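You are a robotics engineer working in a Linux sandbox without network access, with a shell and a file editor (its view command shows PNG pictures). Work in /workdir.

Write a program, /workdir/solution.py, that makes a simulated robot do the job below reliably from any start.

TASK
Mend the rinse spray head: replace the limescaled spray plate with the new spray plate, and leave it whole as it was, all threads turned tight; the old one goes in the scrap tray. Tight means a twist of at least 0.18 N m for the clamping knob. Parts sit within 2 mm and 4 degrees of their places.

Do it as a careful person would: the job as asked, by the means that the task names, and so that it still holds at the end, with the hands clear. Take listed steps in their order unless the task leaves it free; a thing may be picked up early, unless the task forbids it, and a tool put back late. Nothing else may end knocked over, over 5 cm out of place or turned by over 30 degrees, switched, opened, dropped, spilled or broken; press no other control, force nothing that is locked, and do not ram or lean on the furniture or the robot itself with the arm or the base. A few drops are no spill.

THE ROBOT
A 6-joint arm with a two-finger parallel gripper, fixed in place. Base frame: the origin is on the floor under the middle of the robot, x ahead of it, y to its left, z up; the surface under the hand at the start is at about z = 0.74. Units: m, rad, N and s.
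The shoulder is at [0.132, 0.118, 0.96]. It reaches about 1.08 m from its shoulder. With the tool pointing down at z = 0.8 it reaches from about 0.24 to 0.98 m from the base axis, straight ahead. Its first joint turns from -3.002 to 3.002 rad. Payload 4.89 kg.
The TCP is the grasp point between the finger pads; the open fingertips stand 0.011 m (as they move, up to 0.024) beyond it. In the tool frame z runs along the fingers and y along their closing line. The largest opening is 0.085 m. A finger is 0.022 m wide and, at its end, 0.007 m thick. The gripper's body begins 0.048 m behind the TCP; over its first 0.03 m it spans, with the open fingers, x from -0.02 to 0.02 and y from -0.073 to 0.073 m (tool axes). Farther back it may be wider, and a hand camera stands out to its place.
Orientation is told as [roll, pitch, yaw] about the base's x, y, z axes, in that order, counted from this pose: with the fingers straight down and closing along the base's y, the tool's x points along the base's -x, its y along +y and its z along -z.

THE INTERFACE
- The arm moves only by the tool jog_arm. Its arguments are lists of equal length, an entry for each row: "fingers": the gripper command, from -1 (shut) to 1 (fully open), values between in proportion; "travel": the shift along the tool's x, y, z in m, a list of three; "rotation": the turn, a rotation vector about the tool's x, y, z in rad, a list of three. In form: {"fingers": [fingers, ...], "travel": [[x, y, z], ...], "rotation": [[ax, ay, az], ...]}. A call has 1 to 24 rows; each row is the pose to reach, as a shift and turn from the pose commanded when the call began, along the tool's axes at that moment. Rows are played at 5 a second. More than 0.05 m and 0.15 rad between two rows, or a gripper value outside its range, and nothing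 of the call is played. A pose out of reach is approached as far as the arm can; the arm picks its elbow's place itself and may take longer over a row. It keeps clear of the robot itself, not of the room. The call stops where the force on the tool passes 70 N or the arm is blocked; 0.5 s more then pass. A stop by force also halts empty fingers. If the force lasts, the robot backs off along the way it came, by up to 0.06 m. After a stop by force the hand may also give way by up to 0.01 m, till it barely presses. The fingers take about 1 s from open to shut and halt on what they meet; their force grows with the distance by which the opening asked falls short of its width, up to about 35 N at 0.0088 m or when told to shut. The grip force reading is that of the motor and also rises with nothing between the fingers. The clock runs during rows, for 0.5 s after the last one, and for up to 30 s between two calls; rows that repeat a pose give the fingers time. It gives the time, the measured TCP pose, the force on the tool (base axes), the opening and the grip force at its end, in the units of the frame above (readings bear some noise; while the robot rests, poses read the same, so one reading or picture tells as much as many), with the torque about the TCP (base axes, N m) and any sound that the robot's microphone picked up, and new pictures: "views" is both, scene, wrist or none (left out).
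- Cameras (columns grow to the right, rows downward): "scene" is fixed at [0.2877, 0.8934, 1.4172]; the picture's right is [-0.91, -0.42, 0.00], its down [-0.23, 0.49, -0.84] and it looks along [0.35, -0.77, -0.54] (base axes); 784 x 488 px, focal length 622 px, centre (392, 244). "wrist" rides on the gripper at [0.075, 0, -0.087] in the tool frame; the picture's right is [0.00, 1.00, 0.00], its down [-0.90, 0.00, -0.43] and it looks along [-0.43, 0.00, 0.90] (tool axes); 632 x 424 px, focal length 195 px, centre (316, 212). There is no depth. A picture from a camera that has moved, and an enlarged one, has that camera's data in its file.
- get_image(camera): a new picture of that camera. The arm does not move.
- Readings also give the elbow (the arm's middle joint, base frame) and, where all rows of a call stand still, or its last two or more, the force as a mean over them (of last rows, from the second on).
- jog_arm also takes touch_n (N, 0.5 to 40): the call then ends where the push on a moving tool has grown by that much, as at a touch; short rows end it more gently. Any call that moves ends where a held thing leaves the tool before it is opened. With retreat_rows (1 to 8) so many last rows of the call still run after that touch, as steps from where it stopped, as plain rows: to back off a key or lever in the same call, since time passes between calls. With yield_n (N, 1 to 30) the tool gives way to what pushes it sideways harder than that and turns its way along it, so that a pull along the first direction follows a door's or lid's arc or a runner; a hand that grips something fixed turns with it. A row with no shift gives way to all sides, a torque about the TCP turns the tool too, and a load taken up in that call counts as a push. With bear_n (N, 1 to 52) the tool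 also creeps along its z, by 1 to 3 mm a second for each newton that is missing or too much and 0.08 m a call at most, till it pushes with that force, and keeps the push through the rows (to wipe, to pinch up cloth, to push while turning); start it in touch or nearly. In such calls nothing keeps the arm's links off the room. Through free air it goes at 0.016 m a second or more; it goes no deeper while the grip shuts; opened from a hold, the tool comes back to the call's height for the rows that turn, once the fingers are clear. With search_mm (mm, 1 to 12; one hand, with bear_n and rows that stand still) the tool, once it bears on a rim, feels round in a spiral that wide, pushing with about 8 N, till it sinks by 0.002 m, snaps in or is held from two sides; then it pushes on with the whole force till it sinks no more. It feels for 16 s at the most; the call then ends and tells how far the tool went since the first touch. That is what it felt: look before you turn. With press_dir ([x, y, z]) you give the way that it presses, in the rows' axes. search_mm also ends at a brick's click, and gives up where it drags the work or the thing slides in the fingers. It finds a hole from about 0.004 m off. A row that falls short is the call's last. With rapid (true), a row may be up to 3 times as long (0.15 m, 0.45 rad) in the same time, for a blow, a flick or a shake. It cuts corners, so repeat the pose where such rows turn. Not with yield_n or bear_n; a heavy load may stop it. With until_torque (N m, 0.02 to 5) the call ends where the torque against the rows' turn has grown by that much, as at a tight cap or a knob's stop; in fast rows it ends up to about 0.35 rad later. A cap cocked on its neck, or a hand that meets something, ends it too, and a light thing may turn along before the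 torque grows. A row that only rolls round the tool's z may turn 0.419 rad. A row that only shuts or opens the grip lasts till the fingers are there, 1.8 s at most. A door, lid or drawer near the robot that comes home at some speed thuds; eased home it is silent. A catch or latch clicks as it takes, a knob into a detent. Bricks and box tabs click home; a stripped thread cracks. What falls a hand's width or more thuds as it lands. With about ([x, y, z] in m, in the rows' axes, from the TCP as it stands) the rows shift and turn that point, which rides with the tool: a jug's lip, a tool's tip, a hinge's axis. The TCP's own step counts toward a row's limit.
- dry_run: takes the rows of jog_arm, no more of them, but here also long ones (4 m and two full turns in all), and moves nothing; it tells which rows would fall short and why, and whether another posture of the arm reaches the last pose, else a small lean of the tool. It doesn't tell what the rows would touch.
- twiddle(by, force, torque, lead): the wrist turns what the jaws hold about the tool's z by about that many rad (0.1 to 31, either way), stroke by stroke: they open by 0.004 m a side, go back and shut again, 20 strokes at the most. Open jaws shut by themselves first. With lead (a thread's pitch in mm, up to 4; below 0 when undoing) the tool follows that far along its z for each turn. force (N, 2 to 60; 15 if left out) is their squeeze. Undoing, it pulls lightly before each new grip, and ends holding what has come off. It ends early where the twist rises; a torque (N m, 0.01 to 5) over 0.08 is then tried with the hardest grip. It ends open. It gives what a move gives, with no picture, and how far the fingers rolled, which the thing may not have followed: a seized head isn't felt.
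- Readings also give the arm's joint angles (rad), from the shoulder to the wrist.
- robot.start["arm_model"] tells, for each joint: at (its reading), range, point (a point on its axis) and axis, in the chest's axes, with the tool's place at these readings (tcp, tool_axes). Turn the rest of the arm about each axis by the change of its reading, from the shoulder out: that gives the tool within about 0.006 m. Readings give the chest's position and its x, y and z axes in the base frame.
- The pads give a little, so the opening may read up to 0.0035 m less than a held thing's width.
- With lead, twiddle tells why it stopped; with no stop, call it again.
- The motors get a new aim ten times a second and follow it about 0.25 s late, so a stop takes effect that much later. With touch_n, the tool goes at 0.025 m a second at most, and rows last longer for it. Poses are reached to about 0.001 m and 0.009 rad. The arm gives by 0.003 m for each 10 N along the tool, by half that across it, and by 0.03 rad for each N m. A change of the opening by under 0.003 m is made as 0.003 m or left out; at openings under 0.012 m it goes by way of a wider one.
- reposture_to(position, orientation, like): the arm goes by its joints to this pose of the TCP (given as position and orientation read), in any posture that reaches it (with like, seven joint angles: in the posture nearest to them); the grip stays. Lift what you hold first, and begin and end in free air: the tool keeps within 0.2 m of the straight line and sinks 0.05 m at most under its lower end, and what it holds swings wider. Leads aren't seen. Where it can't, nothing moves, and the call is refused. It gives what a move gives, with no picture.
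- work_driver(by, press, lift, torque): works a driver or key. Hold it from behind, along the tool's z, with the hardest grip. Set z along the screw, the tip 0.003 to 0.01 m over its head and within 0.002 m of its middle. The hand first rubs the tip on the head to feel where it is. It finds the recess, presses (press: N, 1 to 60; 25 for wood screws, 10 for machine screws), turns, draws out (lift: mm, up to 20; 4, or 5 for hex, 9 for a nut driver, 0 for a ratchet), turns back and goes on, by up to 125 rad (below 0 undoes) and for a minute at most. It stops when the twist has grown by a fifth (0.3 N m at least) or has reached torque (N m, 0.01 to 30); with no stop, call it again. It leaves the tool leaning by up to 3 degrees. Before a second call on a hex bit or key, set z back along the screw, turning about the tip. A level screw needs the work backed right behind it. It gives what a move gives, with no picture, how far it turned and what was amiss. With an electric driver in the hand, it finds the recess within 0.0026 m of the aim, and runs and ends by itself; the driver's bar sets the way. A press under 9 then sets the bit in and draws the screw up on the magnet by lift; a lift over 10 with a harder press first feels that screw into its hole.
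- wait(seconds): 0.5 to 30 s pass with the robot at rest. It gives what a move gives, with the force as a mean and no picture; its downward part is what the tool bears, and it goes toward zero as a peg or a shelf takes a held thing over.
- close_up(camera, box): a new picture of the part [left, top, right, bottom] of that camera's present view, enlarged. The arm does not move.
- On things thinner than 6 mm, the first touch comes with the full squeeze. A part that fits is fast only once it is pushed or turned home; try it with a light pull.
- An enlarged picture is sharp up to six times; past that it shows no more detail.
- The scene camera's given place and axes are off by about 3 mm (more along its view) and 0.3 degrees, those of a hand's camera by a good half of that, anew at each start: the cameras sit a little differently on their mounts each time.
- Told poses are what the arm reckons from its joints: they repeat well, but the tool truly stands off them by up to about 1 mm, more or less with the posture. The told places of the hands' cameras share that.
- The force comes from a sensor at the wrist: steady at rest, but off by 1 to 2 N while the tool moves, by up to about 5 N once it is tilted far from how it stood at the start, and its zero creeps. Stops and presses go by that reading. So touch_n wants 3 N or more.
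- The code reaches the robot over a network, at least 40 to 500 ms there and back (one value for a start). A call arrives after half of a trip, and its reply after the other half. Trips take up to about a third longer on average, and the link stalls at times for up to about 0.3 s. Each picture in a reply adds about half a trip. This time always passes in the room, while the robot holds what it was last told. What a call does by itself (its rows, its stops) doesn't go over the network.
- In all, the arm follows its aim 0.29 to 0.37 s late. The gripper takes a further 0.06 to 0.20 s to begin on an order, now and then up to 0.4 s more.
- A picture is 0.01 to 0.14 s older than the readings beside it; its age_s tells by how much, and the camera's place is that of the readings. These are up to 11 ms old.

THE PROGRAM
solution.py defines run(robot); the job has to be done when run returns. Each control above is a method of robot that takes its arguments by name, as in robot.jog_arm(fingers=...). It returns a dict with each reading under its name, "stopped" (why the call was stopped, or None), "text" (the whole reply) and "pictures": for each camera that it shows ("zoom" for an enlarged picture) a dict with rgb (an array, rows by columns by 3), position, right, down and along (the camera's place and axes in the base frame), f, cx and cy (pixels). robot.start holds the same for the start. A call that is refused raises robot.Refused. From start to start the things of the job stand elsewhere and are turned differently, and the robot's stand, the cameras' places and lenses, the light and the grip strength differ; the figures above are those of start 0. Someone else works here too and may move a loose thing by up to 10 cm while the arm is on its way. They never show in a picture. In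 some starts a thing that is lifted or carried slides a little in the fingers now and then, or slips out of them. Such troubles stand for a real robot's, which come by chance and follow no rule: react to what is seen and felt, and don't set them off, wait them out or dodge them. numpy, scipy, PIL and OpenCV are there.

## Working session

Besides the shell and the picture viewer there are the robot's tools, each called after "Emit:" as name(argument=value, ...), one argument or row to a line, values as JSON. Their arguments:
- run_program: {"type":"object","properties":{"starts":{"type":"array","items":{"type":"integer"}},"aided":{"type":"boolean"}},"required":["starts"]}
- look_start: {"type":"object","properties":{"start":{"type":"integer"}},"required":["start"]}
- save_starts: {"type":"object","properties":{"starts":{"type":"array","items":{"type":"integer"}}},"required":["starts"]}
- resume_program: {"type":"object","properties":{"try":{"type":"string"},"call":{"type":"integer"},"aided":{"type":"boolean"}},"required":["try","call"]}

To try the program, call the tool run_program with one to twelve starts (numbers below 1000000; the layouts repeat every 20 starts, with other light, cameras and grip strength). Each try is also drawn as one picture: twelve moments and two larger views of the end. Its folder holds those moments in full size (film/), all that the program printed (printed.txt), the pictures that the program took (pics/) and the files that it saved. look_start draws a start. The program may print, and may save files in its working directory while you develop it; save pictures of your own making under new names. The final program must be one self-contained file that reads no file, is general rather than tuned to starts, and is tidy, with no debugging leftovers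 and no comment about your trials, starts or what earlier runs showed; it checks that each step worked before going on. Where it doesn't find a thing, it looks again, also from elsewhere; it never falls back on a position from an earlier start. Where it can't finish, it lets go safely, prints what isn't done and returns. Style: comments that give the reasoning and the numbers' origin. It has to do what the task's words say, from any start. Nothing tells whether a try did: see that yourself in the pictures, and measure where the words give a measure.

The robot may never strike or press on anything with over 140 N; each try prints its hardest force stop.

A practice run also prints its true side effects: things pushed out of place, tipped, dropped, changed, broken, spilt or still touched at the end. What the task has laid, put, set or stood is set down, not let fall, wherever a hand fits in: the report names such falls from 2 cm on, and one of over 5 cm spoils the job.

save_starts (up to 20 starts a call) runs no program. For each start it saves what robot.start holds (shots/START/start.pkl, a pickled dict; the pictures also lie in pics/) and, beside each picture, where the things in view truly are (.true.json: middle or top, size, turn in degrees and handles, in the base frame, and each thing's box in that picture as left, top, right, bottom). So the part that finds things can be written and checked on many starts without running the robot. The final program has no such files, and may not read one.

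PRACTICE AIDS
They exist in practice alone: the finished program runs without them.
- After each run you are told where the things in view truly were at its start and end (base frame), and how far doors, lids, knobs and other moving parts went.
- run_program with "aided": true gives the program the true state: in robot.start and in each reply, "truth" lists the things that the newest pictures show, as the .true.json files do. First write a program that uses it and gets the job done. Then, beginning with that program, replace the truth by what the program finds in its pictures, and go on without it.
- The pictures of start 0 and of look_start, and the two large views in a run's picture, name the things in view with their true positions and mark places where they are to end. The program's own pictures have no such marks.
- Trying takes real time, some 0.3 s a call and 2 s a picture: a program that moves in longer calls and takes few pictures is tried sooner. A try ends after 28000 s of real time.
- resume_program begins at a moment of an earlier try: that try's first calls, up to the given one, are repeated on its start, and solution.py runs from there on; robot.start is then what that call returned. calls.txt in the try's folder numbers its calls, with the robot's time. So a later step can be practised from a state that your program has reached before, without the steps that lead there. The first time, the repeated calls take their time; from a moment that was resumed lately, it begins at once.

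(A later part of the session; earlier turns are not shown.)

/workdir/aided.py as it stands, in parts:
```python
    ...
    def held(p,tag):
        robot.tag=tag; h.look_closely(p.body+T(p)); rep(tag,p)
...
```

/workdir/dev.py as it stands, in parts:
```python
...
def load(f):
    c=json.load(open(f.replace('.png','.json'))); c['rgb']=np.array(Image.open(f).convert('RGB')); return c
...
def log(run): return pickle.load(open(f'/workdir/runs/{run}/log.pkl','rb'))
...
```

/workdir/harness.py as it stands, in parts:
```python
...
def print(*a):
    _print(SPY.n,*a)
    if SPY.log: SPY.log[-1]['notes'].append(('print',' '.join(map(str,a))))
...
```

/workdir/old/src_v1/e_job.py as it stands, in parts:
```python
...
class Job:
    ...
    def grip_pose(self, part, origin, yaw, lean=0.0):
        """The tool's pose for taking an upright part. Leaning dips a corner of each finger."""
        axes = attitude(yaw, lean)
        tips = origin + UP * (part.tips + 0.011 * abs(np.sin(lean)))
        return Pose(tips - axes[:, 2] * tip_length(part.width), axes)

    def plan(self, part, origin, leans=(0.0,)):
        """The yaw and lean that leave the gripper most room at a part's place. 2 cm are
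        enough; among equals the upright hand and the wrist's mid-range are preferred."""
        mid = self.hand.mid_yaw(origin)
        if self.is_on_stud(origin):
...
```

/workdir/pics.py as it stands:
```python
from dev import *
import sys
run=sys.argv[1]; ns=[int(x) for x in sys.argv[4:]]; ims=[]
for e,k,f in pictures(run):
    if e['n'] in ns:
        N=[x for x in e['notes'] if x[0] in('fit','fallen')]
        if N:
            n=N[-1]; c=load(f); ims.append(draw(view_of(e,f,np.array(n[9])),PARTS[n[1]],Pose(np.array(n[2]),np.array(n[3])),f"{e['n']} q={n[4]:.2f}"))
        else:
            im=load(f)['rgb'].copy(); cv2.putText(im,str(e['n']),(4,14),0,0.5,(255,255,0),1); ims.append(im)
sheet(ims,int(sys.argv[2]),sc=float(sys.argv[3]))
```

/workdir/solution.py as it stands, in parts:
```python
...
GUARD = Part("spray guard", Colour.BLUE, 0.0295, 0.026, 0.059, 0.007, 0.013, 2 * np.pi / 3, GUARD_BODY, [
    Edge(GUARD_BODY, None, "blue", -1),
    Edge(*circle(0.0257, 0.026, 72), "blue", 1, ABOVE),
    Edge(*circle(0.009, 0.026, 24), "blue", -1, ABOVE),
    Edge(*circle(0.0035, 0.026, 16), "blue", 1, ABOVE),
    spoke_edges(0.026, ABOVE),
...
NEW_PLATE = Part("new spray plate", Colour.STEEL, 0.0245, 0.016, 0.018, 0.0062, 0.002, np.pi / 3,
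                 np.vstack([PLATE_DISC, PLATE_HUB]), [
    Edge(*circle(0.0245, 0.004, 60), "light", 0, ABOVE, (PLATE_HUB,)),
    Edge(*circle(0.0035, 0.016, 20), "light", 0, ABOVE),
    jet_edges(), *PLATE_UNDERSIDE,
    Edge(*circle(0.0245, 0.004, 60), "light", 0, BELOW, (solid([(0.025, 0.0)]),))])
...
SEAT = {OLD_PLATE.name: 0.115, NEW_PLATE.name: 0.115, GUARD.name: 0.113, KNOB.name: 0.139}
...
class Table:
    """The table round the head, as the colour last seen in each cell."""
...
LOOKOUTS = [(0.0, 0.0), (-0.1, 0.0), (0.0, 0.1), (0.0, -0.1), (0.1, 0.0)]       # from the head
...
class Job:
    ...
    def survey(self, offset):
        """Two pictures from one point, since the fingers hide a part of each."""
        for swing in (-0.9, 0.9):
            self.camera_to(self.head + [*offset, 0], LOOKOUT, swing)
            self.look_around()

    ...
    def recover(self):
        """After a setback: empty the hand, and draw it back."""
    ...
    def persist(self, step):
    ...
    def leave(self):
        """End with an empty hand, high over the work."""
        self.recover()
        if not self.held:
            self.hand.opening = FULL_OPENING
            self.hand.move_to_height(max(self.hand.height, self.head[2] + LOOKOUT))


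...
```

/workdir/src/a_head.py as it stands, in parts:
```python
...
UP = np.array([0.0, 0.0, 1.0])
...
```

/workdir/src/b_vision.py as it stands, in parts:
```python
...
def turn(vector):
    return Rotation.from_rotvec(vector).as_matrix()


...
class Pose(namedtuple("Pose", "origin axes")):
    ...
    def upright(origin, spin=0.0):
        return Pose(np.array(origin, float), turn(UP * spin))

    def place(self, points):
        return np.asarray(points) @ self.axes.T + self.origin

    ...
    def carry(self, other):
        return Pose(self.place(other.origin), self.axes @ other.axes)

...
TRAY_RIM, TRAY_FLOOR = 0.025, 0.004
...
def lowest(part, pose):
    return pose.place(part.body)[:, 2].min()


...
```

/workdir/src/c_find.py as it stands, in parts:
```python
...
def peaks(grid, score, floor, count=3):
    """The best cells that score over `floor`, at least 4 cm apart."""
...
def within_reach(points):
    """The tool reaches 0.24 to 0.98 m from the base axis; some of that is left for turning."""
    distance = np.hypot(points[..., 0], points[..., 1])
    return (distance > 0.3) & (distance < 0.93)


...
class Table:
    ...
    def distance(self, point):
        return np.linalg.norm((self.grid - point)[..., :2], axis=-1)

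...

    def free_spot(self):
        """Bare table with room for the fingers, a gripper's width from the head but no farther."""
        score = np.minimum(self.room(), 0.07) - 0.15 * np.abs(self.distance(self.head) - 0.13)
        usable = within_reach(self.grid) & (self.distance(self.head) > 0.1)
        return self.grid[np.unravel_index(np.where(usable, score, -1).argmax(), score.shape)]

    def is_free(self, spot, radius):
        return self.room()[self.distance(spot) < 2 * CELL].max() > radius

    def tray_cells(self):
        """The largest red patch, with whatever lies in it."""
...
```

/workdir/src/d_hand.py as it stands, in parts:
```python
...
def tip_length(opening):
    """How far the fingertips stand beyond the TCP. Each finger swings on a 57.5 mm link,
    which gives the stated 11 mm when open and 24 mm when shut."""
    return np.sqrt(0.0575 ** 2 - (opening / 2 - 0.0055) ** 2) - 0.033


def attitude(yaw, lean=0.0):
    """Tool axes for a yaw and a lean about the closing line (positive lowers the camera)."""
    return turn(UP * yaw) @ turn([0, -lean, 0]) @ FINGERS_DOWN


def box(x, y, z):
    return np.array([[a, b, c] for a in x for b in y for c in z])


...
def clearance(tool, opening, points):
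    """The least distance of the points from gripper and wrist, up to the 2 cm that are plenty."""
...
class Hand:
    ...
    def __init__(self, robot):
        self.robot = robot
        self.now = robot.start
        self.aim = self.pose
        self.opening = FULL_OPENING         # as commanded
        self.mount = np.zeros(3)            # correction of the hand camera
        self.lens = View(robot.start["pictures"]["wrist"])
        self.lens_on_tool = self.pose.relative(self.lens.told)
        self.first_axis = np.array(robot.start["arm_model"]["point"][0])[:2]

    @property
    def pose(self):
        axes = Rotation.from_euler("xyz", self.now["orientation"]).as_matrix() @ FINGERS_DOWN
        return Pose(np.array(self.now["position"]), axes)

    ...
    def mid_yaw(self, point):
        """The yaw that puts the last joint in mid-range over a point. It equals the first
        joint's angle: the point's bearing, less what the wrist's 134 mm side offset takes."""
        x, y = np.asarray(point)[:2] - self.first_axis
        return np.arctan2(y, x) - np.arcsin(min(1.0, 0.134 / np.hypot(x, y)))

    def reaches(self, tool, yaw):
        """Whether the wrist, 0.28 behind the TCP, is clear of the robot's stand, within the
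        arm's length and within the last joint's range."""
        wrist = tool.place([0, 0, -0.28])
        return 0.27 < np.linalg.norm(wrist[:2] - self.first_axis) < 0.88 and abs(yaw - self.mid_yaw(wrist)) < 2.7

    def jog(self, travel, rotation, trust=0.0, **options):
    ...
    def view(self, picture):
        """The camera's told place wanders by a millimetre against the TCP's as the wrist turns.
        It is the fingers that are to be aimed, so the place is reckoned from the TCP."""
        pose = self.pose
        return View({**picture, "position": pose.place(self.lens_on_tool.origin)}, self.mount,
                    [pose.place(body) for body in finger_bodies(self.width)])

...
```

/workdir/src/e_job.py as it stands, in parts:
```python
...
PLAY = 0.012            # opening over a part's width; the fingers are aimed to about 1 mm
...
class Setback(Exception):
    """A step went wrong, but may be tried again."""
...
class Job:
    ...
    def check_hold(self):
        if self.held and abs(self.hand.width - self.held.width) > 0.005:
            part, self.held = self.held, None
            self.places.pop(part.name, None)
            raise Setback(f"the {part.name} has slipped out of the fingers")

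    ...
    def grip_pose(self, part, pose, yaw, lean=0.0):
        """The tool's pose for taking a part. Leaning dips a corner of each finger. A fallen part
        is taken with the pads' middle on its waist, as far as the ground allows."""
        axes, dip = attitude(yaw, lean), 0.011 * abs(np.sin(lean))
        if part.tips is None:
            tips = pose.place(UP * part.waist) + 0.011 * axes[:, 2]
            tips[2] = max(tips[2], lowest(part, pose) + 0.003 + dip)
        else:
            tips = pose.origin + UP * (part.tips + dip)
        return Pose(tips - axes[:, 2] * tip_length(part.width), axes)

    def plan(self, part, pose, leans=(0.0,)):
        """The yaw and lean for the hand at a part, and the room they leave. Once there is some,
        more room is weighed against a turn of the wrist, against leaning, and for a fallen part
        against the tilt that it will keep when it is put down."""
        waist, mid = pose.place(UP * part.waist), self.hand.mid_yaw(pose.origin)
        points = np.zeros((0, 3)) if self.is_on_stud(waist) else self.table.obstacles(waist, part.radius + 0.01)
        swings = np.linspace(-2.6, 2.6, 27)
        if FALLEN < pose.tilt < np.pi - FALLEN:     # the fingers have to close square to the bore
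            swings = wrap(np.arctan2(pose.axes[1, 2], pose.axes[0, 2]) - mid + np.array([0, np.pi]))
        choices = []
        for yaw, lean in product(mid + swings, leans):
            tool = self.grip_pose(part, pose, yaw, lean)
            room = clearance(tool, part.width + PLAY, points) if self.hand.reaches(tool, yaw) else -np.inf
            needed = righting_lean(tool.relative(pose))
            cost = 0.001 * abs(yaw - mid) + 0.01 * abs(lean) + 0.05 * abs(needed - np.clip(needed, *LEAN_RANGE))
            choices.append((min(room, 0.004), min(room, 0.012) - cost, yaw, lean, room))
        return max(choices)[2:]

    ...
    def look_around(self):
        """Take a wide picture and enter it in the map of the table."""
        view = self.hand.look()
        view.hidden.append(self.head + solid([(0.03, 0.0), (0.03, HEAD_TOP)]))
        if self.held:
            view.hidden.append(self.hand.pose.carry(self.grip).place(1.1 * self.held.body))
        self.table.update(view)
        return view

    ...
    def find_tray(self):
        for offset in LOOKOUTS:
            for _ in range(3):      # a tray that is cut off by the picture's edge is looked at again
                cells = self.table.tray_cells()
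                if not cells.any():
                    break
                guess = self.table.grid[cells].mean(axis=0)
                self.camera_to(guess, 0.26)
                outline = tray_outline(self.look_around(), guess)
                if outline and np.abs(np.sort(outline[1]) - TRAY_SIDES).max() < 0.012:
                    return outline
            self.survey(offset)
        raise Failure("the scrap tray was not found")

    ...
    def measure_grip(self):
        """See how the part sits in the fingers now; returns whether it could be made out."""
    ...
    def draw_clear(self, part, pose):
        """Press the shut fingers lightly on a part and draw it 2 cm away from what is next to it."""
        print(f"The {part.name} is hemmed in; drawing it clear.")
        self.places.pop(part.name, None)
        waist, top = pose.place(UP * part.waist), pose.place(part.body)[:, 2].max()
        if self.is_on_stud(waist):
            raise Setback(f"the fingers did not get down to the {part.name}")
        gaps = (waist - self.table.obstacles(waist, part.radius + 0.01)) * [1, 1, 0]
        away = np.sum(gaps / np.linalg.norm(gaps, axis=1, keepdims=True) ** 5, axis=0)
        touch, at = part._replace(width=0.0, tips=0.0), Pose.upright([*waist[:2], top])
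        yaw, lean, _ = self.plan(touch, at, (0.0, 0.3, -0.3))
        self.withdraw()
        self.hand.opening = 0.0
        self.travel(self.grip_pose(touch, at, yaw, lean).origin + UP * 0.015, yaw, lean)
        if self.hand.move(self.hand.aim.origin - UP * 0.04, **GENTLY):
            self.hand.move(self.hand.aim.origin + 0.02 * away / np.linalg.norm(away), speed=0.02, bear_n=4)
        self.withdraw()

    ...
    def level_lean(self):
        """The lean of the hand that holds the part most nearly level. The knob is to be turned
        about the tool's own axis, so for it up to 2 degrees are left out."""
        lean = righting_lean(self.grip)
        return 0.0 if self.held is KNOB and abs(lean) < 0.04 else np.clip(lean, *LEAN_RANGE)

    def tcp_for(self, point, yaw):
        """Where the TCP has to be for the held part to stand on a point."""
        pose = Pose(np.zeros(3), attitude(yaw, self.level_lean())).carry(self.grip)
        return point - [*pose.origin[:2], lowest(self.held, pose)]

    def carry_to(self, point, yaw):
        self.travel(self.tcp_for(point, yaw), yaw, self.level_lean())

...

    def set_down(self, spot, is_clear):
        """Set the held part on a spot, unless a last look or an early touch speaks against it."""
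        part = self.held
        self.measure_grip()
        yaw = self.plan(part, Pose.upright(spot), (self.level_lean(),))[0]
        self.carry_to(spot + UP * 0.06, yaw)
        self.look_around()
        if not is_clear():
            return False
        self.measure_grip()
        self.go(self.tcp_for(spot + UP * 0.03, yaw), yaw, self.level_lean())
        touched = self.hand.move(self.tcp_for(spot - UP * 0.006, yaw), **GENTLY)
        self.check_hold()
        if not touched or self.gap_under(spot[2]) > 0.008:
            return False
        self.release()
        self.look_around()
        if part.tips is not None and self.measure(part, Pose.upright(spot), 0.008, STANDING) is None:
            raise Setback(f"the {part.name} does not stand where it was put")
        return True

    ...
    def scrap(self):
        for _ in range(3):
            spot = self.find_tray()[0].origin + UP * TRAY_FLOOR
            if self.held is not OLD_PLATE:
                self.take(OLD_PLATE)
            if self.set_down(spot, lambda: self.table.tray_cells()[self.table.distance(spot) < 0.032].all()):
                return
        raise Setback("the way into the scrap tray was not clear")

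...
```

```bash
cd /workdir && python rep.py f 017_start103 | awk '{n=($1=="plan"||$1==">>")?$2:$1} n>=169 && n<=300' | head -70; python pics.py 017_start103 2 1.0 177 186 190 191
```

```text
   >> 169 DROP spray tilt 180 from head [-0.035  0.14   0.013]
   plan 174 spray [0.   0.   0.02 1.  ]
178 find/inspect/measure spray gu fit q=0.42 err [-0.7 -0.2 -0.8] tilt 0.1/180 spin -56 inhand [ -6.8   0.5 204.9]
178 find/inspect/measure spray gu fallen q=0.97 err [ 0.1 -0.1 -1.3] tilt 179.2/180 spin 40 inhand [ -5.8   0.6 178.4]
   >> 178 The spray guard lies tilted by 179 degrees; setting it up.
   plan 178 spray [-0.2    0.55   0.008 11.   ]
181 pick/grasp/measure spray gu fit q=0.88 err [-0.4 -0.   0.3] tilt 179.2/180 spin -38 inhand [17.3  0.6 36.6]
186 park/set_down/measure_grip spray gu fit q=0.78 err [-1.  -0.3  2.4] tilt 178.2/180 spin -1 inhand [-5.4 -0.1  3.6]
   plan 186 spray [ 2.6   -0.8   -0.006  1.   ]
191 park/set_down/measure_grip spray gu fit q=0.75 err [-0.9  0.5  2.2] tilt 104.4/103 spin -21 inhand [-7.6  0.2  0.9]
   plan 191 spray [-0.6   -0.8   -0.001  1.   ]
   >> 194 Trying again: the arm fell short of its aim.
195 park/set_down/measure_grip spray gu fit q=0.80 err [-0.5 -0.4  2.3] tilt 104.7/103 spin 0 inhand [-7.5  0.1  0.8]
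   plan 195 spray [-0.6   -0.8   -0.001  1.   ]
   >> 196 Also, the arm fell short of its aim.
   >> 197 Trying again: the arm fell short of its aim.
198 park/set_down/measure_grip spray gu fit q=0.77 err [-0.7 -0.6  1.6] tilt 104.7/103 spin 12 inhand [-7.5  0.   0.7]
   plan 198 spray [-0.6   -0.8   -0.001  1.   ]
   >> 199 Also, the arm fell short of its aim.
   >> 200 Trying again: the arm fell short of its aim.
201 park/set_down/measure_grip spray gu fit q=0.78 err [-0.5 -0.1  1.6] tilt 105.1/104 spin 57 inhand [-7.4 -0.2  0.8]
   plan 201 spray [-0.6   -0.8   -0.001  1.   ]
   >> 202 Also, the arm fell short of its aim.
   >> 203 Trying again: the arm fell short of its aim.
204 park/set_down/measure_grip spray gu fit q=0.79 err [-0.2 -0.5  2.2] tilt 105.3/104 spin 42 inhand [-7.4 -0.   0.8]
   plan 204 spray [-0.6   -0.8   -0.001  1.   ]
   >> 205 Also, the arm fell short of its aim.
   >> 206 Trying again: the arm fell short of its aim.
207 park/set_down/measure_grip spray gu fit q=0.78 err [-1.1 -0.2  2.1] tilt 105.6/104 spin 16 inhand [-7.4 -0.1  0.9]
   plan 207 spray [-0.6   -0.8   -0.001  1.   ]
   >> 208 Also, the arm fell short of its aim.
   >> 209 Trying again: the arm fell short of its aim.
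210 park/set_down/measure_grip spray gu fit q=0.75 err [-0.5  0.1  1.6] tilt 105.7/104 spin 37 inhand [-7.4 -0.   0.7]
   plan 210 spray [-0.6   -0.8   -0.001  1.   ]
   >> 211 Also, the arm fell short of its aim.
   >> 211 FAILED 6 attempts did not succeed
212 park/set_down/measure_grip spray gu fit q=0.78 err [-0.1 -0.   1.6] tilt 106.3/105 spin -11 inhand [-7.4 -0.1  0.8]
   plan 212 spray [-0.6   -0.8   -0.001  1.   ]
   >> 213 Also, the arm fell short of its aim.
   >> 213 END spray tilt 105 44 calls
   plan 213 limes [0.   0.   0.02 1.  ]
217 find/inspect/measure limescal fit q=0.85 err [ 0.2 -0.2 -0.1] tilt 0.1/0 spin 0 inhand [ 0.   0.9 90.8]
217 find/inspect/measure limescal fallen q=0.58 err [-2.5 -0.5 10.3] tilt 150.6/0 spin 0 inhand [ 1.2  1.2 86.2]
   plan 217 limes [0.   0.   0.02 5.  ]
220 pick/grasp/measure limescal fit q=0.66 err [ 0.  -0.3 -0.4] tilt 1.0/0 spin 0 inhand [-0.7 -0.2 70.7]
   plan 222 limes [0.   0.   0.02 1.  ]
226 find/inspect/measure limescal fit q=0.83 err [ 0.1 -0.7 -0.4] tilt 0.1/0 spin 0 inhand [-1.1  0.1 90.5]
226 find/inspect/measure limescal fallen q=0.57 err [-2.5 -1.1 10.1] tilt 152.4/0 spin 0 inhand [-0.1  0.4 85.9]
   plan 226 limes [0.   0.   0.02 5.  ]
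   >> 226 The limescaled spray plate is hemmed in; drawing it clear.
   >> 226 Trying again: the fingers did not get down to the limescaled spray plate.
227 park/set_down/measure_grip spray gu fit q=0.72 err [-1.4 -0.3  1.4] tilt 148.6/148 spin -11 inhand [-12.   -0.1  -4.8]
   plan 227 spray [ 2.6   -0.8   -0.006  1.   ]
231 park/set_down/measure_grip spray gu fit q=0.62 err [-1.1 -0.1  1. ] tilt 102.8/102 spin -50 inhand [-12.2  -0.   -5. ]
   plan 244 limes [0.   0.   0.02 1.  ]
248 find/inspect/measure limescal fit q=0.96 err [ 0.2 -0.4 -0.3] tilt 0.1/0 spin 0 inhand [-0.4  0.3 90.5]
248 find/inspect/measure limescal fallen q=0.75 err [ 0.  -0.4 12.2] tilt 175.8/0 spin 0 inhand [ 0.   0.3 87. ]
   plan 248 limes [0.   0.   0.02 5.  ]
250 pick/grasp/measure limescal fit q=0.94 err [ 0.1 -0.3 -0.1] tilt 0.5/0 spin 0 inhand [-0.6 -0.6 70.4]
255 park/set_down/measure_grip limescal fit q=0.98 err [ 0.5 -0.9 -0.8] tilt 0.2/0 spin 0 inhand [ 0.9  0.  30.3]
   plan 255 limes [0.    0.002 0.02  1.   ]
259 park/set_down/measure_grip limescal fit q=1.00 err [ 0.2 -0.7 -0.8] tilt 0.1/0 spin 0 inhand [ 0.8  0.1 30. ]
265 park/set_down/measure limescal fit q=1.00 err [ 0.3 -0.4 -0.5] tilt 0.1/0 spin 0 inhand [  0.6  -1.  205. ]
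   plan 265 limes [0.   0.   0.02 1.  ]
268 find/inspect/measure limescal fit q=1.00 err [ 0.2 -0.4 -0.3] tilt 0.3/0 spin 0 inhand [  0.4  -0.9 204.9]
268 find/inspect/measure limescal fallen q=0.76 err [-1.9 -0.4  9.6] tilt 152.1/0 spin 0 inhand [  2.   -0.9 199.8]
   plan 268 limes [-1.2   -0.5    0.013  1.   ]
271 grasp/measure limescal fit q=1.00 err [ 0.4 -0.  -1.5] tilt 0.1/0 spin 0 inhand [-24.    1.5  68.6]
   >> 274 drop failed the fingers did not close on the limescaled spray plate
   plan 279 limes [0.   0.   0.02 1.  ]
```

View /workdir/my/m.png

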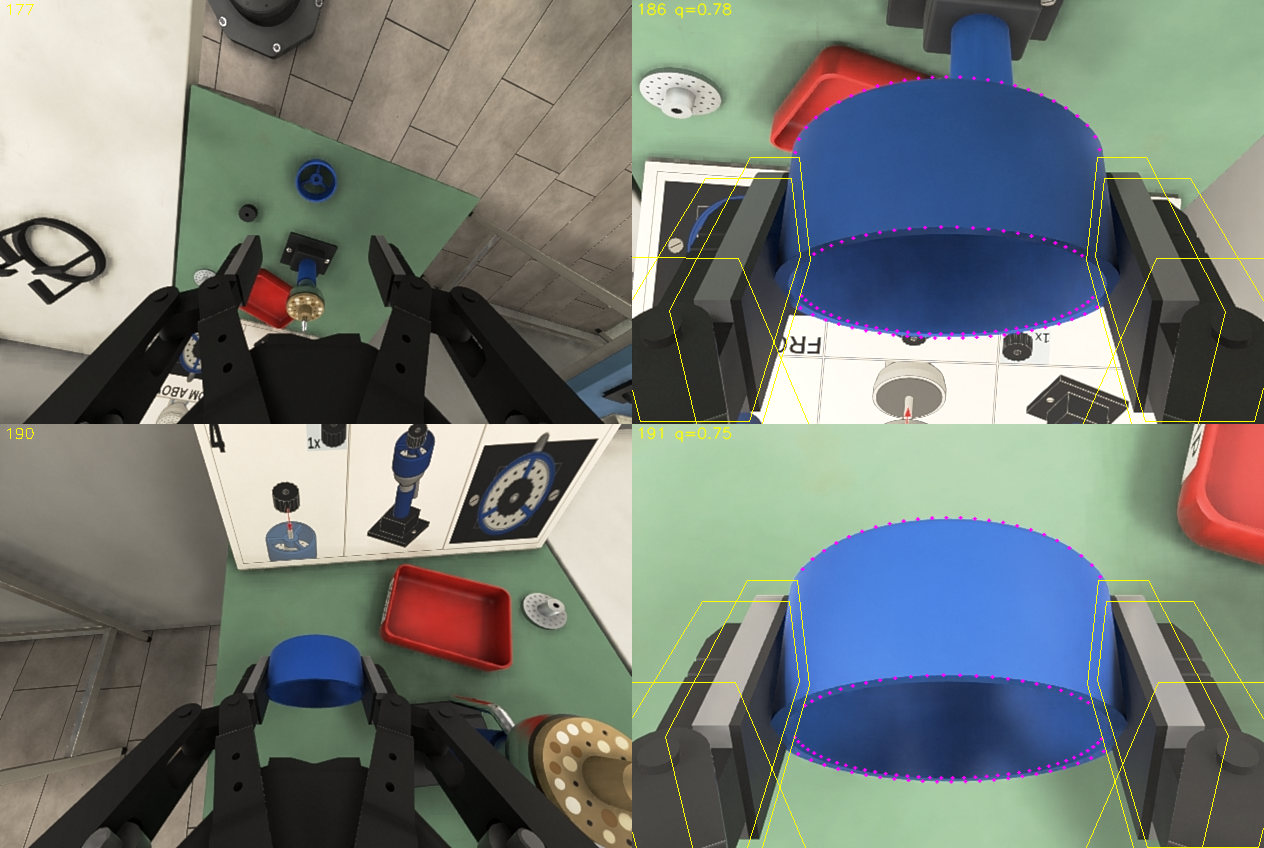

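```bash
cd /workdir && python rep.py c 017_start103 269 277; python rep.py e 017_start103 | sed -n '1,40p' | cut -c1-260; cat runs/017_start105/printed.txt runs/017_start100/printed.txt; python rep.py e 017_start105 017_start100 | cut -c1-260
```

```text
269 jog_a grasp/travel 470.2 [0.3457, -0.4827, 0.9458] [-0.7, -1.6, -0.4] 0.06 0.0296 j7 0.935   
270 jog_a grasp/travel 471.8 [0.3448, -0.4815, 0.8132] [-0.6, -1.6, -0.5] 0.08 0.0296 j7 0.932   
271 close grasp/measure 471.8 [0.3448, -0.4815, 0.8132] [-0.6, -1.6, -0.5] 0.08 0.0296 j7 0.932   
272 jog_a grasp 473.3 [0.3453, -0.4825, 0.8045] [-0.8, -1.5, -0.4] 0.06 0.0296 j7 0.934   
273 jog_a grasp 476.3 [0.3452, -0.4828, 0.7747] [-1.3, -1.4, -0.5] 0.04 0.0296 j7 0.934 {'touch_n': 4}  
274 jog_a grasp 477.6 [0.3453, -0.4828, 0.7745] [-1.0, -1.7, -0.3] 0.06 0.0 j7 0.934  stopped in row 2: the held thing left the tool; the commanded pose is now the measured one 
275 jog_a recover 479.2 [0.3453, -0.4828, 0.7746] [-1.1, -1.3, 0.0] 0.04 0.0327 j7 0.934   
276 jog_a recover 481.8 [0.3451, -0.4827, 0.946] [-0.7, -1.6, -0.6] 0.04 0.0327 j7 0.934   
277 jog_a camera_to/travel 483.0 [0.3452, -0.4824, 0.9995] [-0.7, -1.2, -0.6] 0.04 0.0327 j7 0.934   
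017_start103
94 jog_arm  t=187.8 clamping k [0.284, -0.546, 0.997]->[0.539, -0.531, 1.004] rel [-1. -0. 25.]->[-1.  0. 25.] tilt 0->79 w=0.0274 
96 jog_arm  t=192.2 clamping k [0.54, -0.531, 0.845]->[0.555, -0.544, 0.748] rel [-1.  1. 25.]->[ 61.  -5. 102.] tilt 79->0 w=0.0851 
123 jog_arm bring:clamp/park/set_down/carry_to/travel t=237.7 clamping k [0.285, -0.545, 0.926]->[0.284, -0.545, 0.812] rel [-0.  1. 20.]->[ 0. -0. 17.] tilt 0->0 w=0.027 
164 jog_arm  t=307.2 spray guar [0.524, -0.645, 1.004]->[0.448, -0.462, 1.007] rel [ 0. -0. 19.]->[ 1. -0. 19.] tilt 0->77 w=0.0585 
166 jog_arm  t=311.6 spray guar [0.448, -0.462, 0.847]->[0.369, -0.455, 0.753] rel [ 0. -0. 19.]->[122.  13.  23.] tilt 77->180 w=0.0851 
187 jog_arm bring:spray/take/pick/park/set_down/carry_to/travel t=351.2 spray guar [0.369, -0.456, 0.934]->[0.443, -0.549, 0.933] rel [ 2.  0. 12.]->[ 2. -0. 13.] tilt 180->141 w=0.0581 
188 jog_arm bring:spray/take/pick/park/set_down/carry_to/travel t=354.4 spray guar [0.443, -0.549, 0.933]->[0.524, -0.654, 0.939] rel [ 2. -0. 13.]->[ 0. -0. 10.] tilt 141->103 w=0.0578 
214 jog_arm take/pick/find/inspect/travel t=382.7 spray guar [0.506, -0.577, 0.98]->[0.407, -0.598, 0.983] rel [-1.  1. 10.]->[-4.  1.  5.] tilt 105->148 w=0.0578 
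228 jog_arm recover/park/set_down/carry_to/travel t=403.5 spray guar [0.405, -0.598, 0.941]->[0.523, -0.656, 0.94] rel [-4.  0.  5.]->[-5.  0.  4.] tilt 148->102 w=0.0578 
234 jog_arm recover/park/set_down/release t=412.6 spray guar [0.524, -0.658, 0.771]->[0.524, -0.65, 0.77] rel [-5. -1.  5.]->[-11.  -0.   0.] tilt 102->90 w=0.0714 
274 jog_arm grasp t=477.6 limescaled [0.355, -0.475, 0.748]->[0.383, -0.455, 0.748] rel [-2.  0. 29.]->[29.  2. 46.] tilt 0->0 w=0.0 stopped in row 2: the held thing left the tool; the commanded pose is 
340 jog_arm  t=589.6 new spray  [0.355, -0.475, 0.994]->[0.551, -0.574, 1.002] rel [-2.  1. 28.]->[-1.  0. 28.] tilt 1->76 w=0.0175 
342 jog_arm  t=594.4 new spray  [0.551, -0.574, 0.842]->[0.545, -0.575, 0.748] rel [-2.  0. 28.]->[69. -5. 91.] tilt 75->0 w=0.0851 
88 drop failed the clamping knob is no longer where it was seen
121 END clamp tilt 0 31 calls
159 DROP spray tilt 0 from head [0.104 0.096 0.013]
186 END spray tilt 0 27 calls
219 drop failed the limescaled spray plate has slipped out of the fingers
251 END limes tilt 0 30 calls
288 drop failed the new spray plate has slipped out of the fingers
317 END new s tilt 0 27 calls
100 DROP clamp tilt 0 from head [-0.06  -0.04   0.008]
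133 END clamp tilt 0 33 calls
171 DROP spray tilt 0 from head [0.1   0.145 0.013]
183 Trying again: the spray guard is no longer where it was seen.
212 END spray tilt 0 41 calls
249 DROP limes tilt 0 from head [ 0.158 -0.037  0.012]
279 END limes tilt 0 30 calls
323 DROP new s tilt 0 from head [-0.082  0.162  0.008]
339 Trying again: the new spray plate has slipped out of the fingers.
368 END new s tilt 0 45 calls
017_start105
87 jog_arm grasp/travel t=202.5 clamping k [0.475, 0.206, 0.748]->[0.463, 0.146, 0.748] rel [-87.   0. 178.]->[28. 23. 87.] tilt 0->0 w=0.04 
88 close_up grasp/measure t=202.5 clamping k [0.463, 0.146, 0.748]->[0.455, 0.111, 0.748] rel [28. 23. 87.]->[ 57.  38. 103.] tilt 0->0 w=0.04 
154 jog_arm  t=338.7 spray guar [0.545, 0.275, 1.004]->[0.683, 0.246, 1.002] rel [ 1.  0. 19.]->[ 1.  0. 19.] tilt 0->46 w=0.0576 
156 jog_arm  t=343.7 spray guar [0.682, 0.246, 0.841]->[0.7, 0.251, 0.753] rel [ 1.  1. 19.]->[ 10.   3. 109.] tilt 46->0 w=0.0851 
178 jog_arm bring:spray/park/set_down/carry_to/travel t=389.6 spray guar [0.545, 0.274, 0.932]->[0.546, 0.275, 0.816] rel [ 1.  0. 14.]->[ 0.  1. 11.] tilt 1->0 w=0.0576 
218 jog_arm  t=469.1 limescaled [0.471, 0.121, 0.993]->[0.746, 0.108, 1.002] rel [-1.  0. 31.]->[-0.  1. 30.] tilt 2->82 w=0.0167 
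219 jog_arm  t=471.2 limescaled [0.746, 0.108, 1.002]->[0.782, 0.072, 0.759] rel [-0.  1. 30.]->[ 80.  35. 138.] tilt 82->28 w=0.0 stopped in row 6: the held thing left the tool; the commanded pose is 
219 jog_arm  t=471.2 scrap tray [0.728, 0.135, 0.752]->[0.728, 0.138, 0.752] rel [217. -15. 158.]->[127. -15.  86.] tilt 0->0 w=0.0 stopped in row 6: the held thing left the tool; the commanded pose is 
220 jog_arm recover t=473.3 limescaled [0.782, 0.072, 0.759]->[0.812, 0.07, 0.748] rel [ 80.  35. 138.]->[ 86.  64. 148.] tilt 28->0 w=0.0328 
017_start100
95 jog_arm  t=182.3 clamping k [0.595, 0.175, 0.998]->[0.523, 0.252, 1.013] rel [-1.  0. 25.]->[-1.  1. 24.] tilt 0->99 w=0.028 
97 jog_arm  t=186.8 clamping k [0.523, 0.251, 0.852]->[0.535, 0.265, 0.748] rel [-1.  0. 24.]->[90.  1. 77.] tilt 98->0 w=0.0853 
166 jog_arm  t=308.4 spray guar [0.476, 0.254, 1.003]->[0.627, 0.417, 1.002] rel [ 0.  0. 19.]->[ 1. -0. 19.] tilt 0->46 w=0.0587 
168 jog_arm  t=312.5 spray guar [0.627, 0.417, 0.841]->[0.695, 0.45, 0.753] rel [ 2. -0. 19.]->[-44.   0. 126.] tilt 46->0 w=0.0848 
182 jog_arm bring:spray/take/pick/grasp/travel t=333.6 spray guar [0.695, 0.45, 0.753]->[0.653, 0.481, 0.753] rel [  1.  -1. 193.]->[25. 46. 53.] tilt 0->0 w=0.0707 
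244 jog_arm  t=432.4 limescaled [0.595, 0.436, 0.993]->[0.772, 0.269, 1.004] rel [-3.  0. 29.]->[-3. -0. 29.] tilt 0->79 w=0.018 
246 jog_arm  t=437.1 limescaled [0.773, 0.268, 0.843]->[0.753, 0.268, 0.752] rel [-2.  0. 29.]->[ 75. -16.  79.] tilt 79->0 w=0.0853 
318 jog_arm  t=547.9 new spray  [0.595, 0.435, 0.995]->[0.51, 0.471, 1.005] rel [-2. -0. 28.]->[-1.  0. 28.] tilt 0->84 w=0.0168 
320 jog_arm  t=552.4 new spray  [0.51, 0.471, 0.846]->[0.513, 0.467, 0.748] rel [-2.  0. 28.]->[80. -3. 81.] tilt 84->0 w=0.0853 
```

```bash
cd /workdir && python - <<'E'
import re
def sub(f,a,b,n=1):
    s=open(f).read(); assert s.count(a)==n,(f,a,s.count(a)); open(f,'w').write(s.replace(a,b))
D='src/d_hand.py'; J='src/e_job.py'; C='src/c_find.py'
sub(D,'''        self.first_axis = np.array(robot.start["arm_model"]["point"][0])[:2]
''','''        self.shoulder = np.add(robot.start["chest position"], robot.start["arm_model"]["point"][0])
''')
sub(D,'''        x, y = np.asarray(point)[:2] - self.first_axis
''','''        x, y, _ = point - self.shoulder
''')
sub(D,'''        """Whether the wrist, 0.28 behind the TCP, is clear of the robot's stand, within the
        arm's length and within the last joint's range."""
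        wrist = tool.place([0, 0, -0.28])
        return 0.27 < np.linalg.norm(wrist[:2] - self.first_axis) < 0.88 and abs(yaw - self.mid_yaw(wrist)) < 2.7
''','''        """Whether the wrist is clear of the robot's stand, within the last joint's range and
        within the arm's length. By the arm's model, the last two axes meet 0.242 behind the TCP,
        a link of 0.1 leads there from the forearm, and upper arm and forearm add up to 0.817."""
        wrist = tool.place([0, 0, -0.242])
        mid = self.mid_yaw(wrist)
        across = turn(UP * mid)[:, 1]
        link = np.cross(tool.axes[:, 2], across)
        span = np.cross(wrist - 0.1 * link / np.linalg.norm(link) - self.shoulder, across)
        return np.linalg.norm((wrist - self.shoulder)[:2]) > 0.28 and abs(yaw - mid) < 2.7 and np.linalg.norm(span) < 0.8
''')
sub(J,'''        axes, dip = attitude(yaw, lean), 0.011 * abs(np.sin(lean))
        if part.tips is None:
            tips = pose.place(UP * part.waist) + 0.011 * axes[:, 2]
            tips[2] = max(tips[2], lowest(part, pose) + 0.003 + dip)
        else:
            tips = pose.origin + UP * (part.tips + dip)
        return Pose(tips - axes[:, 2] * tip_length(part.width), axes)
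''','''        axes = attitude(yaw, lean)
        if part.tips is None:
            tips, least = pose.place(UP * part.waist) + 0.011 * axes[:, 2], 0.003
        else:
            tips, least = pose.origin - np.clip(0.015 * lean, -0.006, 0.006) * axes[:, 0] * [1, 1, 0], part.tips
        tips[2] = max(tips[2], lowest(part, pose) + least + 0.011 * abs(np.sin(lean)))
        return Pose(tips - axes[:, 2] * tip_length(part.width), axes)
''')
sub(J,'''        """The tool's pose for taking a part. Leaning dips a corner of each finger. A fallen part
        is taken with the pads' middle on its waist, as far as the ground allows."""
''','''        """The tool's pose for taking a part. Leaning dips a corner of each finger, so a standing
        part is then taken nearer that corner. A fallen one is taken with the pads' middle on its
        waist, as far as the ground allows."""
''')
sub(J,'''            tool = self.grip_pose(part, pose, yaw, lean)
            room = clearance(tool, part.width + PLAY, points) if self.hand.reaches(tool, yaw) else -np.inf
''','''            tool = self.grip_pose(part, pose, yaw, lean)
            if self.held:
                tool = Pose(self.tcp_for(pose.origin, yaw), tool.axes)
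            above = Pose(np.array([*tool.origin[:2], self.travel_height]), tool.axes)
            room = clearance(tool, part.width + PLAY, points) if self.hand.reaches(above, yaw) else -np.inf
''')
sub(J,'''            view.hidden.append(self.hand.pose.carry(self.grip).place(1.1 * self.held.body))
''','''            padded = self.held.body[:, None] + box(*[(-0.004, 0.004)] * 3)     # it may have slid
            view.hidden.append(self.hand.pose.carry(self.grip).place(padded.reshape(-1, 3)))
''')
sub(C,'''    def free_spot(self):
        """Bare table with room for the fingers, a gripper's width from the head but no farther."""
        score = np.minimum(self.room(), 0.07) - 0.15 * np.abs(self.distance(self.head) - 0.13)
        usable = within_reach(self.grid) & (self.distance(self.head) > 0.1)
        return self.grid[np.unravel_index(np.where(usable, score, -1).argmax(), score.shape)]
''','''    def free_spots(self):
        """Bare table with room for the fingers, a gripper's width from the head but no farther."""
        score = np.minimum(self.room(), 0.07) - 0.15 * np.abs(self.distance(self.head) - 0.13)
        return peaks(self.grid, score * within_reach(self.grid) * (self.distance(self.head) > 0.1), 0.02, 10)
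''')
sub(J,'''        self.measure_grip()
        yaw = self.plan(part, Pose.upright(spot), (self.level_lean(),))[0]
        self.carry_to(spot + UP * 0.06, yaw)
''','''        self.measure_grip()
        plans = [(spot, *self.plan(part, Pose.upright(spot), (self.level_lean(),))) for spot in spots]
        spot, yaw, _, room = max(plans, key=lambda plan: min(plan[3], 0.008), default=(None, 0, 0, -np.inf))
        if room < -0.002:
            raise Setback(f"there is no room to put down the {part.name}")
        self.carry_to(spot + UP * 0.06, yaw)
''')
sub(J,'''    def set_down(self, spot, is_clear):
        """Set the held part on a spot, unless a last look or an early touch speaks against it."""
''','''    def set_down(self, spots, is_clear):
        """Set the held part on the first spot that leaves the hand room, unless a last look or an
        early touch speaks against it."""
''')
sub(J,"        if not is_clear():\n","        if not is_clear(spot):\n")
sub(J,'''        for _ in range(3):
            spot, radius = self.table.free_spot(), self.held.radius
            if self.set_down(spot, lambda: self.table.is_free(spot, radius + 0.008)):
                return
''','''        for _ in range(3):
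            if self.set_down(self.table.free_spots(), lambda spot: self.table.is_free(spot, self.held.radius + 0.008)):
                return
''')
sub(J,'''            spot = self.find_tray()[0].origin + UP * TRAY_FLOOR
''','''            middle = self.find_tray()[0].origin + UP * TRAY_FLOOR
''')
sub(J,'''            if self.set_down(spot, lambda: self.table.tray_cells()[self.table.distance(spot) < 0.032].all()):
''','''            if self.set_down([middle], lambda spot: self.table.tray_cells()[self.table.distance(spot) < 0.032].all()):
''')
sub(J,'''        print(f"The {part.name} is hemmed in; drawing it clear.")
        self.places.pop(part.name, None)
''','''        self.places.pop(part.name, None)
''')
sub(J,'''            raise Setback(f"the fingers did not get down to the {part.name}")
''','''            raise Setback(f"the fingers did not get down to the {part.name}")
        print(f"The {part.name} is hemmed in; drawing it clear.")
''')
E
grep -n "first_axis\|free_spot\b" src/*.py; python - <<'E'
import pickle
s=pickle.load(open('/workdir/shots/0/start.pkl','rb')); print(s.keys()); print(s['chest position'])
import glob
for f in sorted(glob.glob('/workdir/shots/*/start.pkl')):
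    s=pickle.load(open(f,'rb')); print(f.split('/')[-2],s['chest position'],s['arm_model']['point'][0],s['chest axes'][0], end=' | ')
E
```

```text
dict_keys(['stopped', 'text', 'clock', 'position', 'orientation', 'wrist_force', 'ft_torque', 'width', 'grasp_force', 'joint angles', 'elbow', 'chest position', 'chest axes', 'pictures', 'arm_model'])
[-0.0, 0.0001, 0.96]
0 [-0.0, 0.0001, 0.96] [0.06, 0.0, 0.0] [1.0, 0.0, 0.0] | 1 [-0.0, 0.0002, 0.96] [0.06, 0.0, 0.0] [1.0, 0.0, 0.0] | 10 [-0.0, 0.0001, 0.96] [0.06, 0.0, 0.0] [1.0, 0.0, 0.0] | 11 [-0.0, -0.0002, 0.9601] [0.06, 0.0, 0.0] [1.0, 0.0, 0.0] | 12 [-0.0001, -0.0001, 0.9598] [0.06, 0.0, 0.0] [1.0, 0.0, 0.0] | 13 [0.0001, -0.0001, 0.9599] [0.06, 0.0, 0.0] [1.0, 0.0, 0.0] | 14 [0.0001, -0.0, 0.9599] [0.06, 0.0, 0.0] [1.0, -0.0002, 0.0] | 15 [-0.0002, 0.0001, 0.96] [0.06, 0.0, 0.0] [1.0, 0.0, 0.0] | 16 [-0.0002, 0.0001, 0.96] [0.06, 0.0, 0.0] [1.0, 0.0, 0.0] | 17 [-0.0001, 0.0, 0.9601] [0.06, 0.0, 0.0] [1.0, 0.0, 0.0] | 18 [-0.0001, -0.0001, 0.96] [0.06, 0.0, 0.0] [1.0, 0.0, 0.0] | 19 [-0.0, 0.0, 0.96] [0.06, 0.0, 0.0] [1.0, 0.0, 0.0] | 2 [-0.0, 0.0001, 0.96] [0.06, 0.0, 0.0] [1.0, 0.0, 0.0] | 3 [-0.0, -0.0, 0.9598] [0.06, 0.0, 0.0] [1.0, -0.0002, 0.0] | 4 [-0.0001, -0.0, 0.9601] [0.06, 0.0, 0.0] [1.0, 0.0, 0.0] | 5 [0.0001, 0.0, 0.96] [0.06, 0.0, 0.0] [1.0, 0.0, 0.0] | 6 [-0.0001, 0.0, 0.9601] [0.06, 0.0, 0.0] [1.0, 0.0, 0.0] | 7 [0.0001, -0.0001, 0.9602] [0.06, 0.0, 0.0] [1.0, 0.0, 0.0] | 8 [0.0001, -0.0, 0.96] [0.06, 0.0, 0.0] [1.0, 0.0, 0.0] | 9 [-0.0001, 0.0002, 0.96] [0.06, 0.0, 0.0] [1.0, 0.0, 0.0] | 
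```

```bash
cd /workdir && python - <<'E'
def sub(f,a,b,n=1):
    s=open(f).read(); assert s.count(a)==n,(f,a,s.count(a)); open(f,'w').write(s.replace(a,b))
J='src/e_job.py'
sub(J,'''        axes = attitude(yaw, lean)
        if part.tips is None:
            tips, least = pose.place(UP * part.waist) + 0.011 * axes[:, 2], 0.003
        else:
            tips, least = pose.origin - np.clip(0.015 * lean, -0.006, 0.006) * axes[:, 0] * [1, 1, 0], part.tips
        tips[2] = max(tips[2], lowest(part, pose) + least + 0.011 * abs(np.sin(lean)))
''','''        axes, dip = attitude(yaw, lean), 0.011 * abs(np.sin(lean))
        if part.tips is None:
            tips = pose.place(UP * part.waist) + 0.011 * axes[:, 2]
            tips[2] = max(tips[2], lowest(part, pose) + 0.003 + dip)
        else:
            aside = np.clip(0.015 * lean, -0.006, 0.006) * axes[:, 0] * [1, 1, 0]
            tips = pose.origin + UP * (part.tips + dip) - aside
''')
E
python - <<'E'
from dev import *
# check the reach model against logged elbow angles
class H(Hand):
    def __init__(s): s.shoulder=np.array([0.06,0,0.96])
h=H()
L=log('017_start103')
for n in (20,100,170,188,189,193,194,228,270):
    e=L[n-1]; T=tool(e); wrist=T.place([0,0,-0.242]); mid=h.mid_yaw(wrist); across=turn(UP*mid)[:,1]; link=np.cross(T.axes[:,2],across)
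    span=np.linalg.norm(np.cross(wrist-0.1*link/np.linalg.norm(link)-h.shoulder,across))
    j=e['now']['joint angles']; print(n,round(mid,3),j[0],round(span,3),round(np.sqrt(.425**2+.392**2+2*.425*.392*np.cos(j[3])),3))
for run,n in (('010_start3',120),('011_start116',95)):
    L=log(run); e=L[n-1]; print(run,e['tag'],e['now']['width'],{k:(v.get('centre'),v.get('tilt')) for k,v in e['truth'].items()})
E
```

```text
20 -1.24 -1.239 0.676 0.676
100 -1.243 -1.243 0.649 0.649
170 -1.119 -1.119 0.594 0.593
188 -0.98 -0.979 0.59 0.59
189 -0.979 -0.979 0.582 0.582
193 -0.914 -0.915 0.818 0.817
194 -0.915 -0.916 0.815 0.815
228 -0.988 -0.99 0.596 0.595
270 -1.462 -1.461 0.487 0.487
010_start3 bring:limes/scrap/set_down/carry_to 0.0 {'new spray plate': ([0.236, -0.723, 0.748], 0), 'spray guard': ([0.525, -0.645, 0.753], 0), 'clamping knob': ([0.286, -0.545, 0.748], 0), 'limescaled spray plate': ([0.336, -0.691, 0.755], 145), 'scrap tray': ([0.369, -0.721, 0.752], 0), 'spray head leaflet': ([0.405, -0.914, 0.873], 0)}
011_start116 bring:spray/park/set_down/carry_to 0.0447 {'new spray plate': ([0.635, 0.163, 0.748], 0), 'spray guard': ([0.488, 0.167, 0.754], 179), 'clamping knob': ([0.425, 0.305, 0.748], 0), 'limescaled spray plate': ([0.545, 0.255, 0.863], 0), 'scrap tray': ([0.686, 0.331, 0.752], 0), 'spray head leaflet': ([0.881, 0.257, 0.873], 0)}
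```

```bash
cd /workdir && cat > exp6.py <<'E'

LIMIT=450
import glob as _g
def _run(spy):
    L=None
    for f in sorted(_g.glob('/workdir/runs/*/log.pkl')):
        l=_pk.load(open(f,'rb'))
        hit=[e for e in l if e['now']['position']==spy.start['position'] and e['now']['clock']==spy.start['clock']]
        if hit and any('measure_head' in e['tag'] for e in l): L,E=l,hit[-1]; break
    r=spy.get_image(camera='wrist'); spy.start={**spy.start,'pictures':r['pictures']}
    job=Job(spy); h=job.hand
    notes=[n for e in L for n in e['notes'] if n[0]=='fit' and 'measure_head' in e['tag']]
    mounts=[n for e in L[:E['n']] for n in e['notes'] if n[0]=='fit']
    h.mount=np.array(mounts[-1][9]); job.head=np.mean([n[2] for n in notes[-4:]],axis=0)-UP*SEAT[GUARD.name]
    spin=Pose(0,np.array(notes[-1][3])).spin; job.spins={GUARD.name:spin,NEW_PLATE.name:spin+np.pi/2}
    job.table=Table(job.head); print('head',job.head,'mount',h.mount,E['tag'])
    k=[i for i,t in enumerate(['','bring:clamp/park','bring:spray/park','scrap','bring:new s','bring:spray/mount','bring:clamp/screw']) if t in E['tag']][-1]
    steps=job.steps()[k:]; job.recover(); job.survey(LOOKOUTS[0])
    try:
        while steps:
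            job.persist(steps[0][1]); steps.pop(0)
        print('mended')
    except (Failure,spy.Refused) as reason: print('Stopped',reason,[n for n,_ in steps])
    job.leave()
E
cat src/*.py harness.py exp6.py > solution.py; python -c "import ast;ast.parse(open('solution.py').read())"
```

```text
(no output)
```

Emit:
resume_program(
  try="011_start116",
  call=95,
  aided=true,
)

```text
start 116: the program crashed; ended at 194 s after 1 calls; force stops 0; side effects: spray guard is still touched; picture: runs/018_start116/film.png
truly, at the start (base frame, m): new spray plate middle [0.635, 0.163, 0.748], turned -66.0 degrees; spray guard middle [0.545, 0.255, 0.866], turned -90.0 degrees; clamping knob middle [0.545, 0.255, 0.887], turned -90.0 degrees; limescaled spray plate middle [0.545, 0.255, 0.863], turned -90.0 degrees; scrap tray top [0.686, 0.331, 0.744], turned -101.0 degrees; spray head leaflet middle [0.881, 0.257, 0.873], turned -90.0 degrees; scrap tray middle [0.686, 0.331, 0.752], turned -101.0 degrees; pan support middle [0.695, -0.17, 0.771], turned -110.0 degrees
truly, at the end (base frame, m): new spray plate middle [0.635, 0.163, 0.748], turned -66.0 degrees; spray guard middle [0.545, 0.125, 0.812], turned -139.0 degrees; clamping knob middle [0.425, 0.305, 0.748], turned -144.0 degrees; limescaled spray plate middle [0.545, 0.255, 0.863], turned -90.0 degrees; scrap tray top [0.686, 0.331, 0.744], turned -101.0 degrees; scrap tray middle [0.686, 0.331, 0.752], turned -101.0 degrees; pan support middle [0.695, -0.17, 0.771], turned -110.0 degrees; spray head leaflet middle [0.881, 0.257, 0.873], turned -90.0 degrees; small burner cap middle [0.528, -0.26, 0.747], turned -90.0 degrees
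Traceback (most recent call last):
  File "solution.py", line 1319, in run
    try: _run(spy)
         ~~~~^^^^^
  File "solution.py", line 1343, in _run
    notes=[n for e in L for n in e['notes'] if n[0]=='fit' and 'measure_head' in e['tag']]
                      ^
TypeError: 'NoneType' object is not iterable
```

```bash
cd /workdir && sed -n 90,99p runs/011_start116/calls.txt | cut -c1-200; python rep.py c 011_start116 91 97 | cut -c1-250; cat runs/018_start116/calls.txt | tail -3 | cut -c1-200; python - <<'E'
from dev import *
e=log('018_start116')[0]; print(e['now'], e['start'])
for r in ('012_start116','013_start116','014_start116'):
    e=log(r)[0]; print(r,e['now']['clock'],e['now']['position'],{k[:8]:(v.get('centre'),v.get('tilt')) for k,v in e['truth'].items()})
E
```

```text
90 182.8 s jog_arm
91 184.6 s jog_arm
92 187.7 s jog_arm
93 187.9 s close_up
94 191.1 s jog_arm
95 193.2 s jog_arm
96 195.5 s jog_arm
97 197.5 s jog_arm
98 199.2 s jog_arm
99 200.6 s jog_arm
91 jog_a take/pick 184.6 [0.5453, 0.2552, 0.8796] [-0.1, -0.1, 0.2] 0.03 0.0575 j7 -0.003   
92 jog_a hold/withdraw 187.7 [0.5452, 0.2552, 0.9313] [-0.1, 0.5, -0.8] 0.0 0.0575 j7 -0.003 {'touch_n': 15}  
93 close set_down/measure_grip 187.7 [0.5452, 0.2552, 0.9313] [-0.1, 0.5, -0.8] 0.0 0.0575 j7 -0.003   
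94 jog_a carry_to/travel 191.1 [0.5453, 0.1249, 0.9328] [0.0, -0.3, -0.8] 0.01 0.0575 j7 0.6   
95 jog_a set_down/carry_to 193.2 [0.5458, 0.1249, 0.8263] [0.1, -0.2, 0.2] 0.02 0.0447 j7 0.599  stopped in row 6: the held thing left the tool; the commanded pose is now the measured one 
96 jog_a recover 195.5 [0.5457, 0.125, 0.8264] [0.0, -0.1, 0.2] 0.02 0.0601 j7 0.599   
97 jog_a recover 197.5 [0.5455, 0.1245, 0.93] [0.1, -0.3, -0.3] 0.0 0.0601 j7 0.599   
94 191.1 s jog_arm
95 193.1 s jog_arm
96 193.9 s get_image
{'clock': 193.1, 'position': [0.5457, 0.1248, 0.826], 'orientation': [0.004, 0.004, -0.621], 'wrist_force': [0.1, -0.2, -0.1], 'ft_torque': [0.04, 0.01, 0.03], 'width': 0.0575, 'grasp_force': 37.3, 'joint angles': [-0.021, 0.304, 0.0, 2.128, 2.431, 1.566, 0.599]} ([0.5457, 0.1248, 0.826], [0.004, 0.004, -0.621])Traceback (most recent call last):
  File "<stdin>", line 4, in <module>
  File "/workdir/dev.py", line 22, in log
    def log(run): return pickle.load(open(f'/workdir/runs/{run}/log.pkl','rb'))
                                     ~~~~^^^^^^^^^^^^^^^^^^^^^^^^^^^^^^^^^^^^^
FileNotFoundError: [Errno 2] No such file or directory: '/workdir/runs/012_start116/log.pkl'
```

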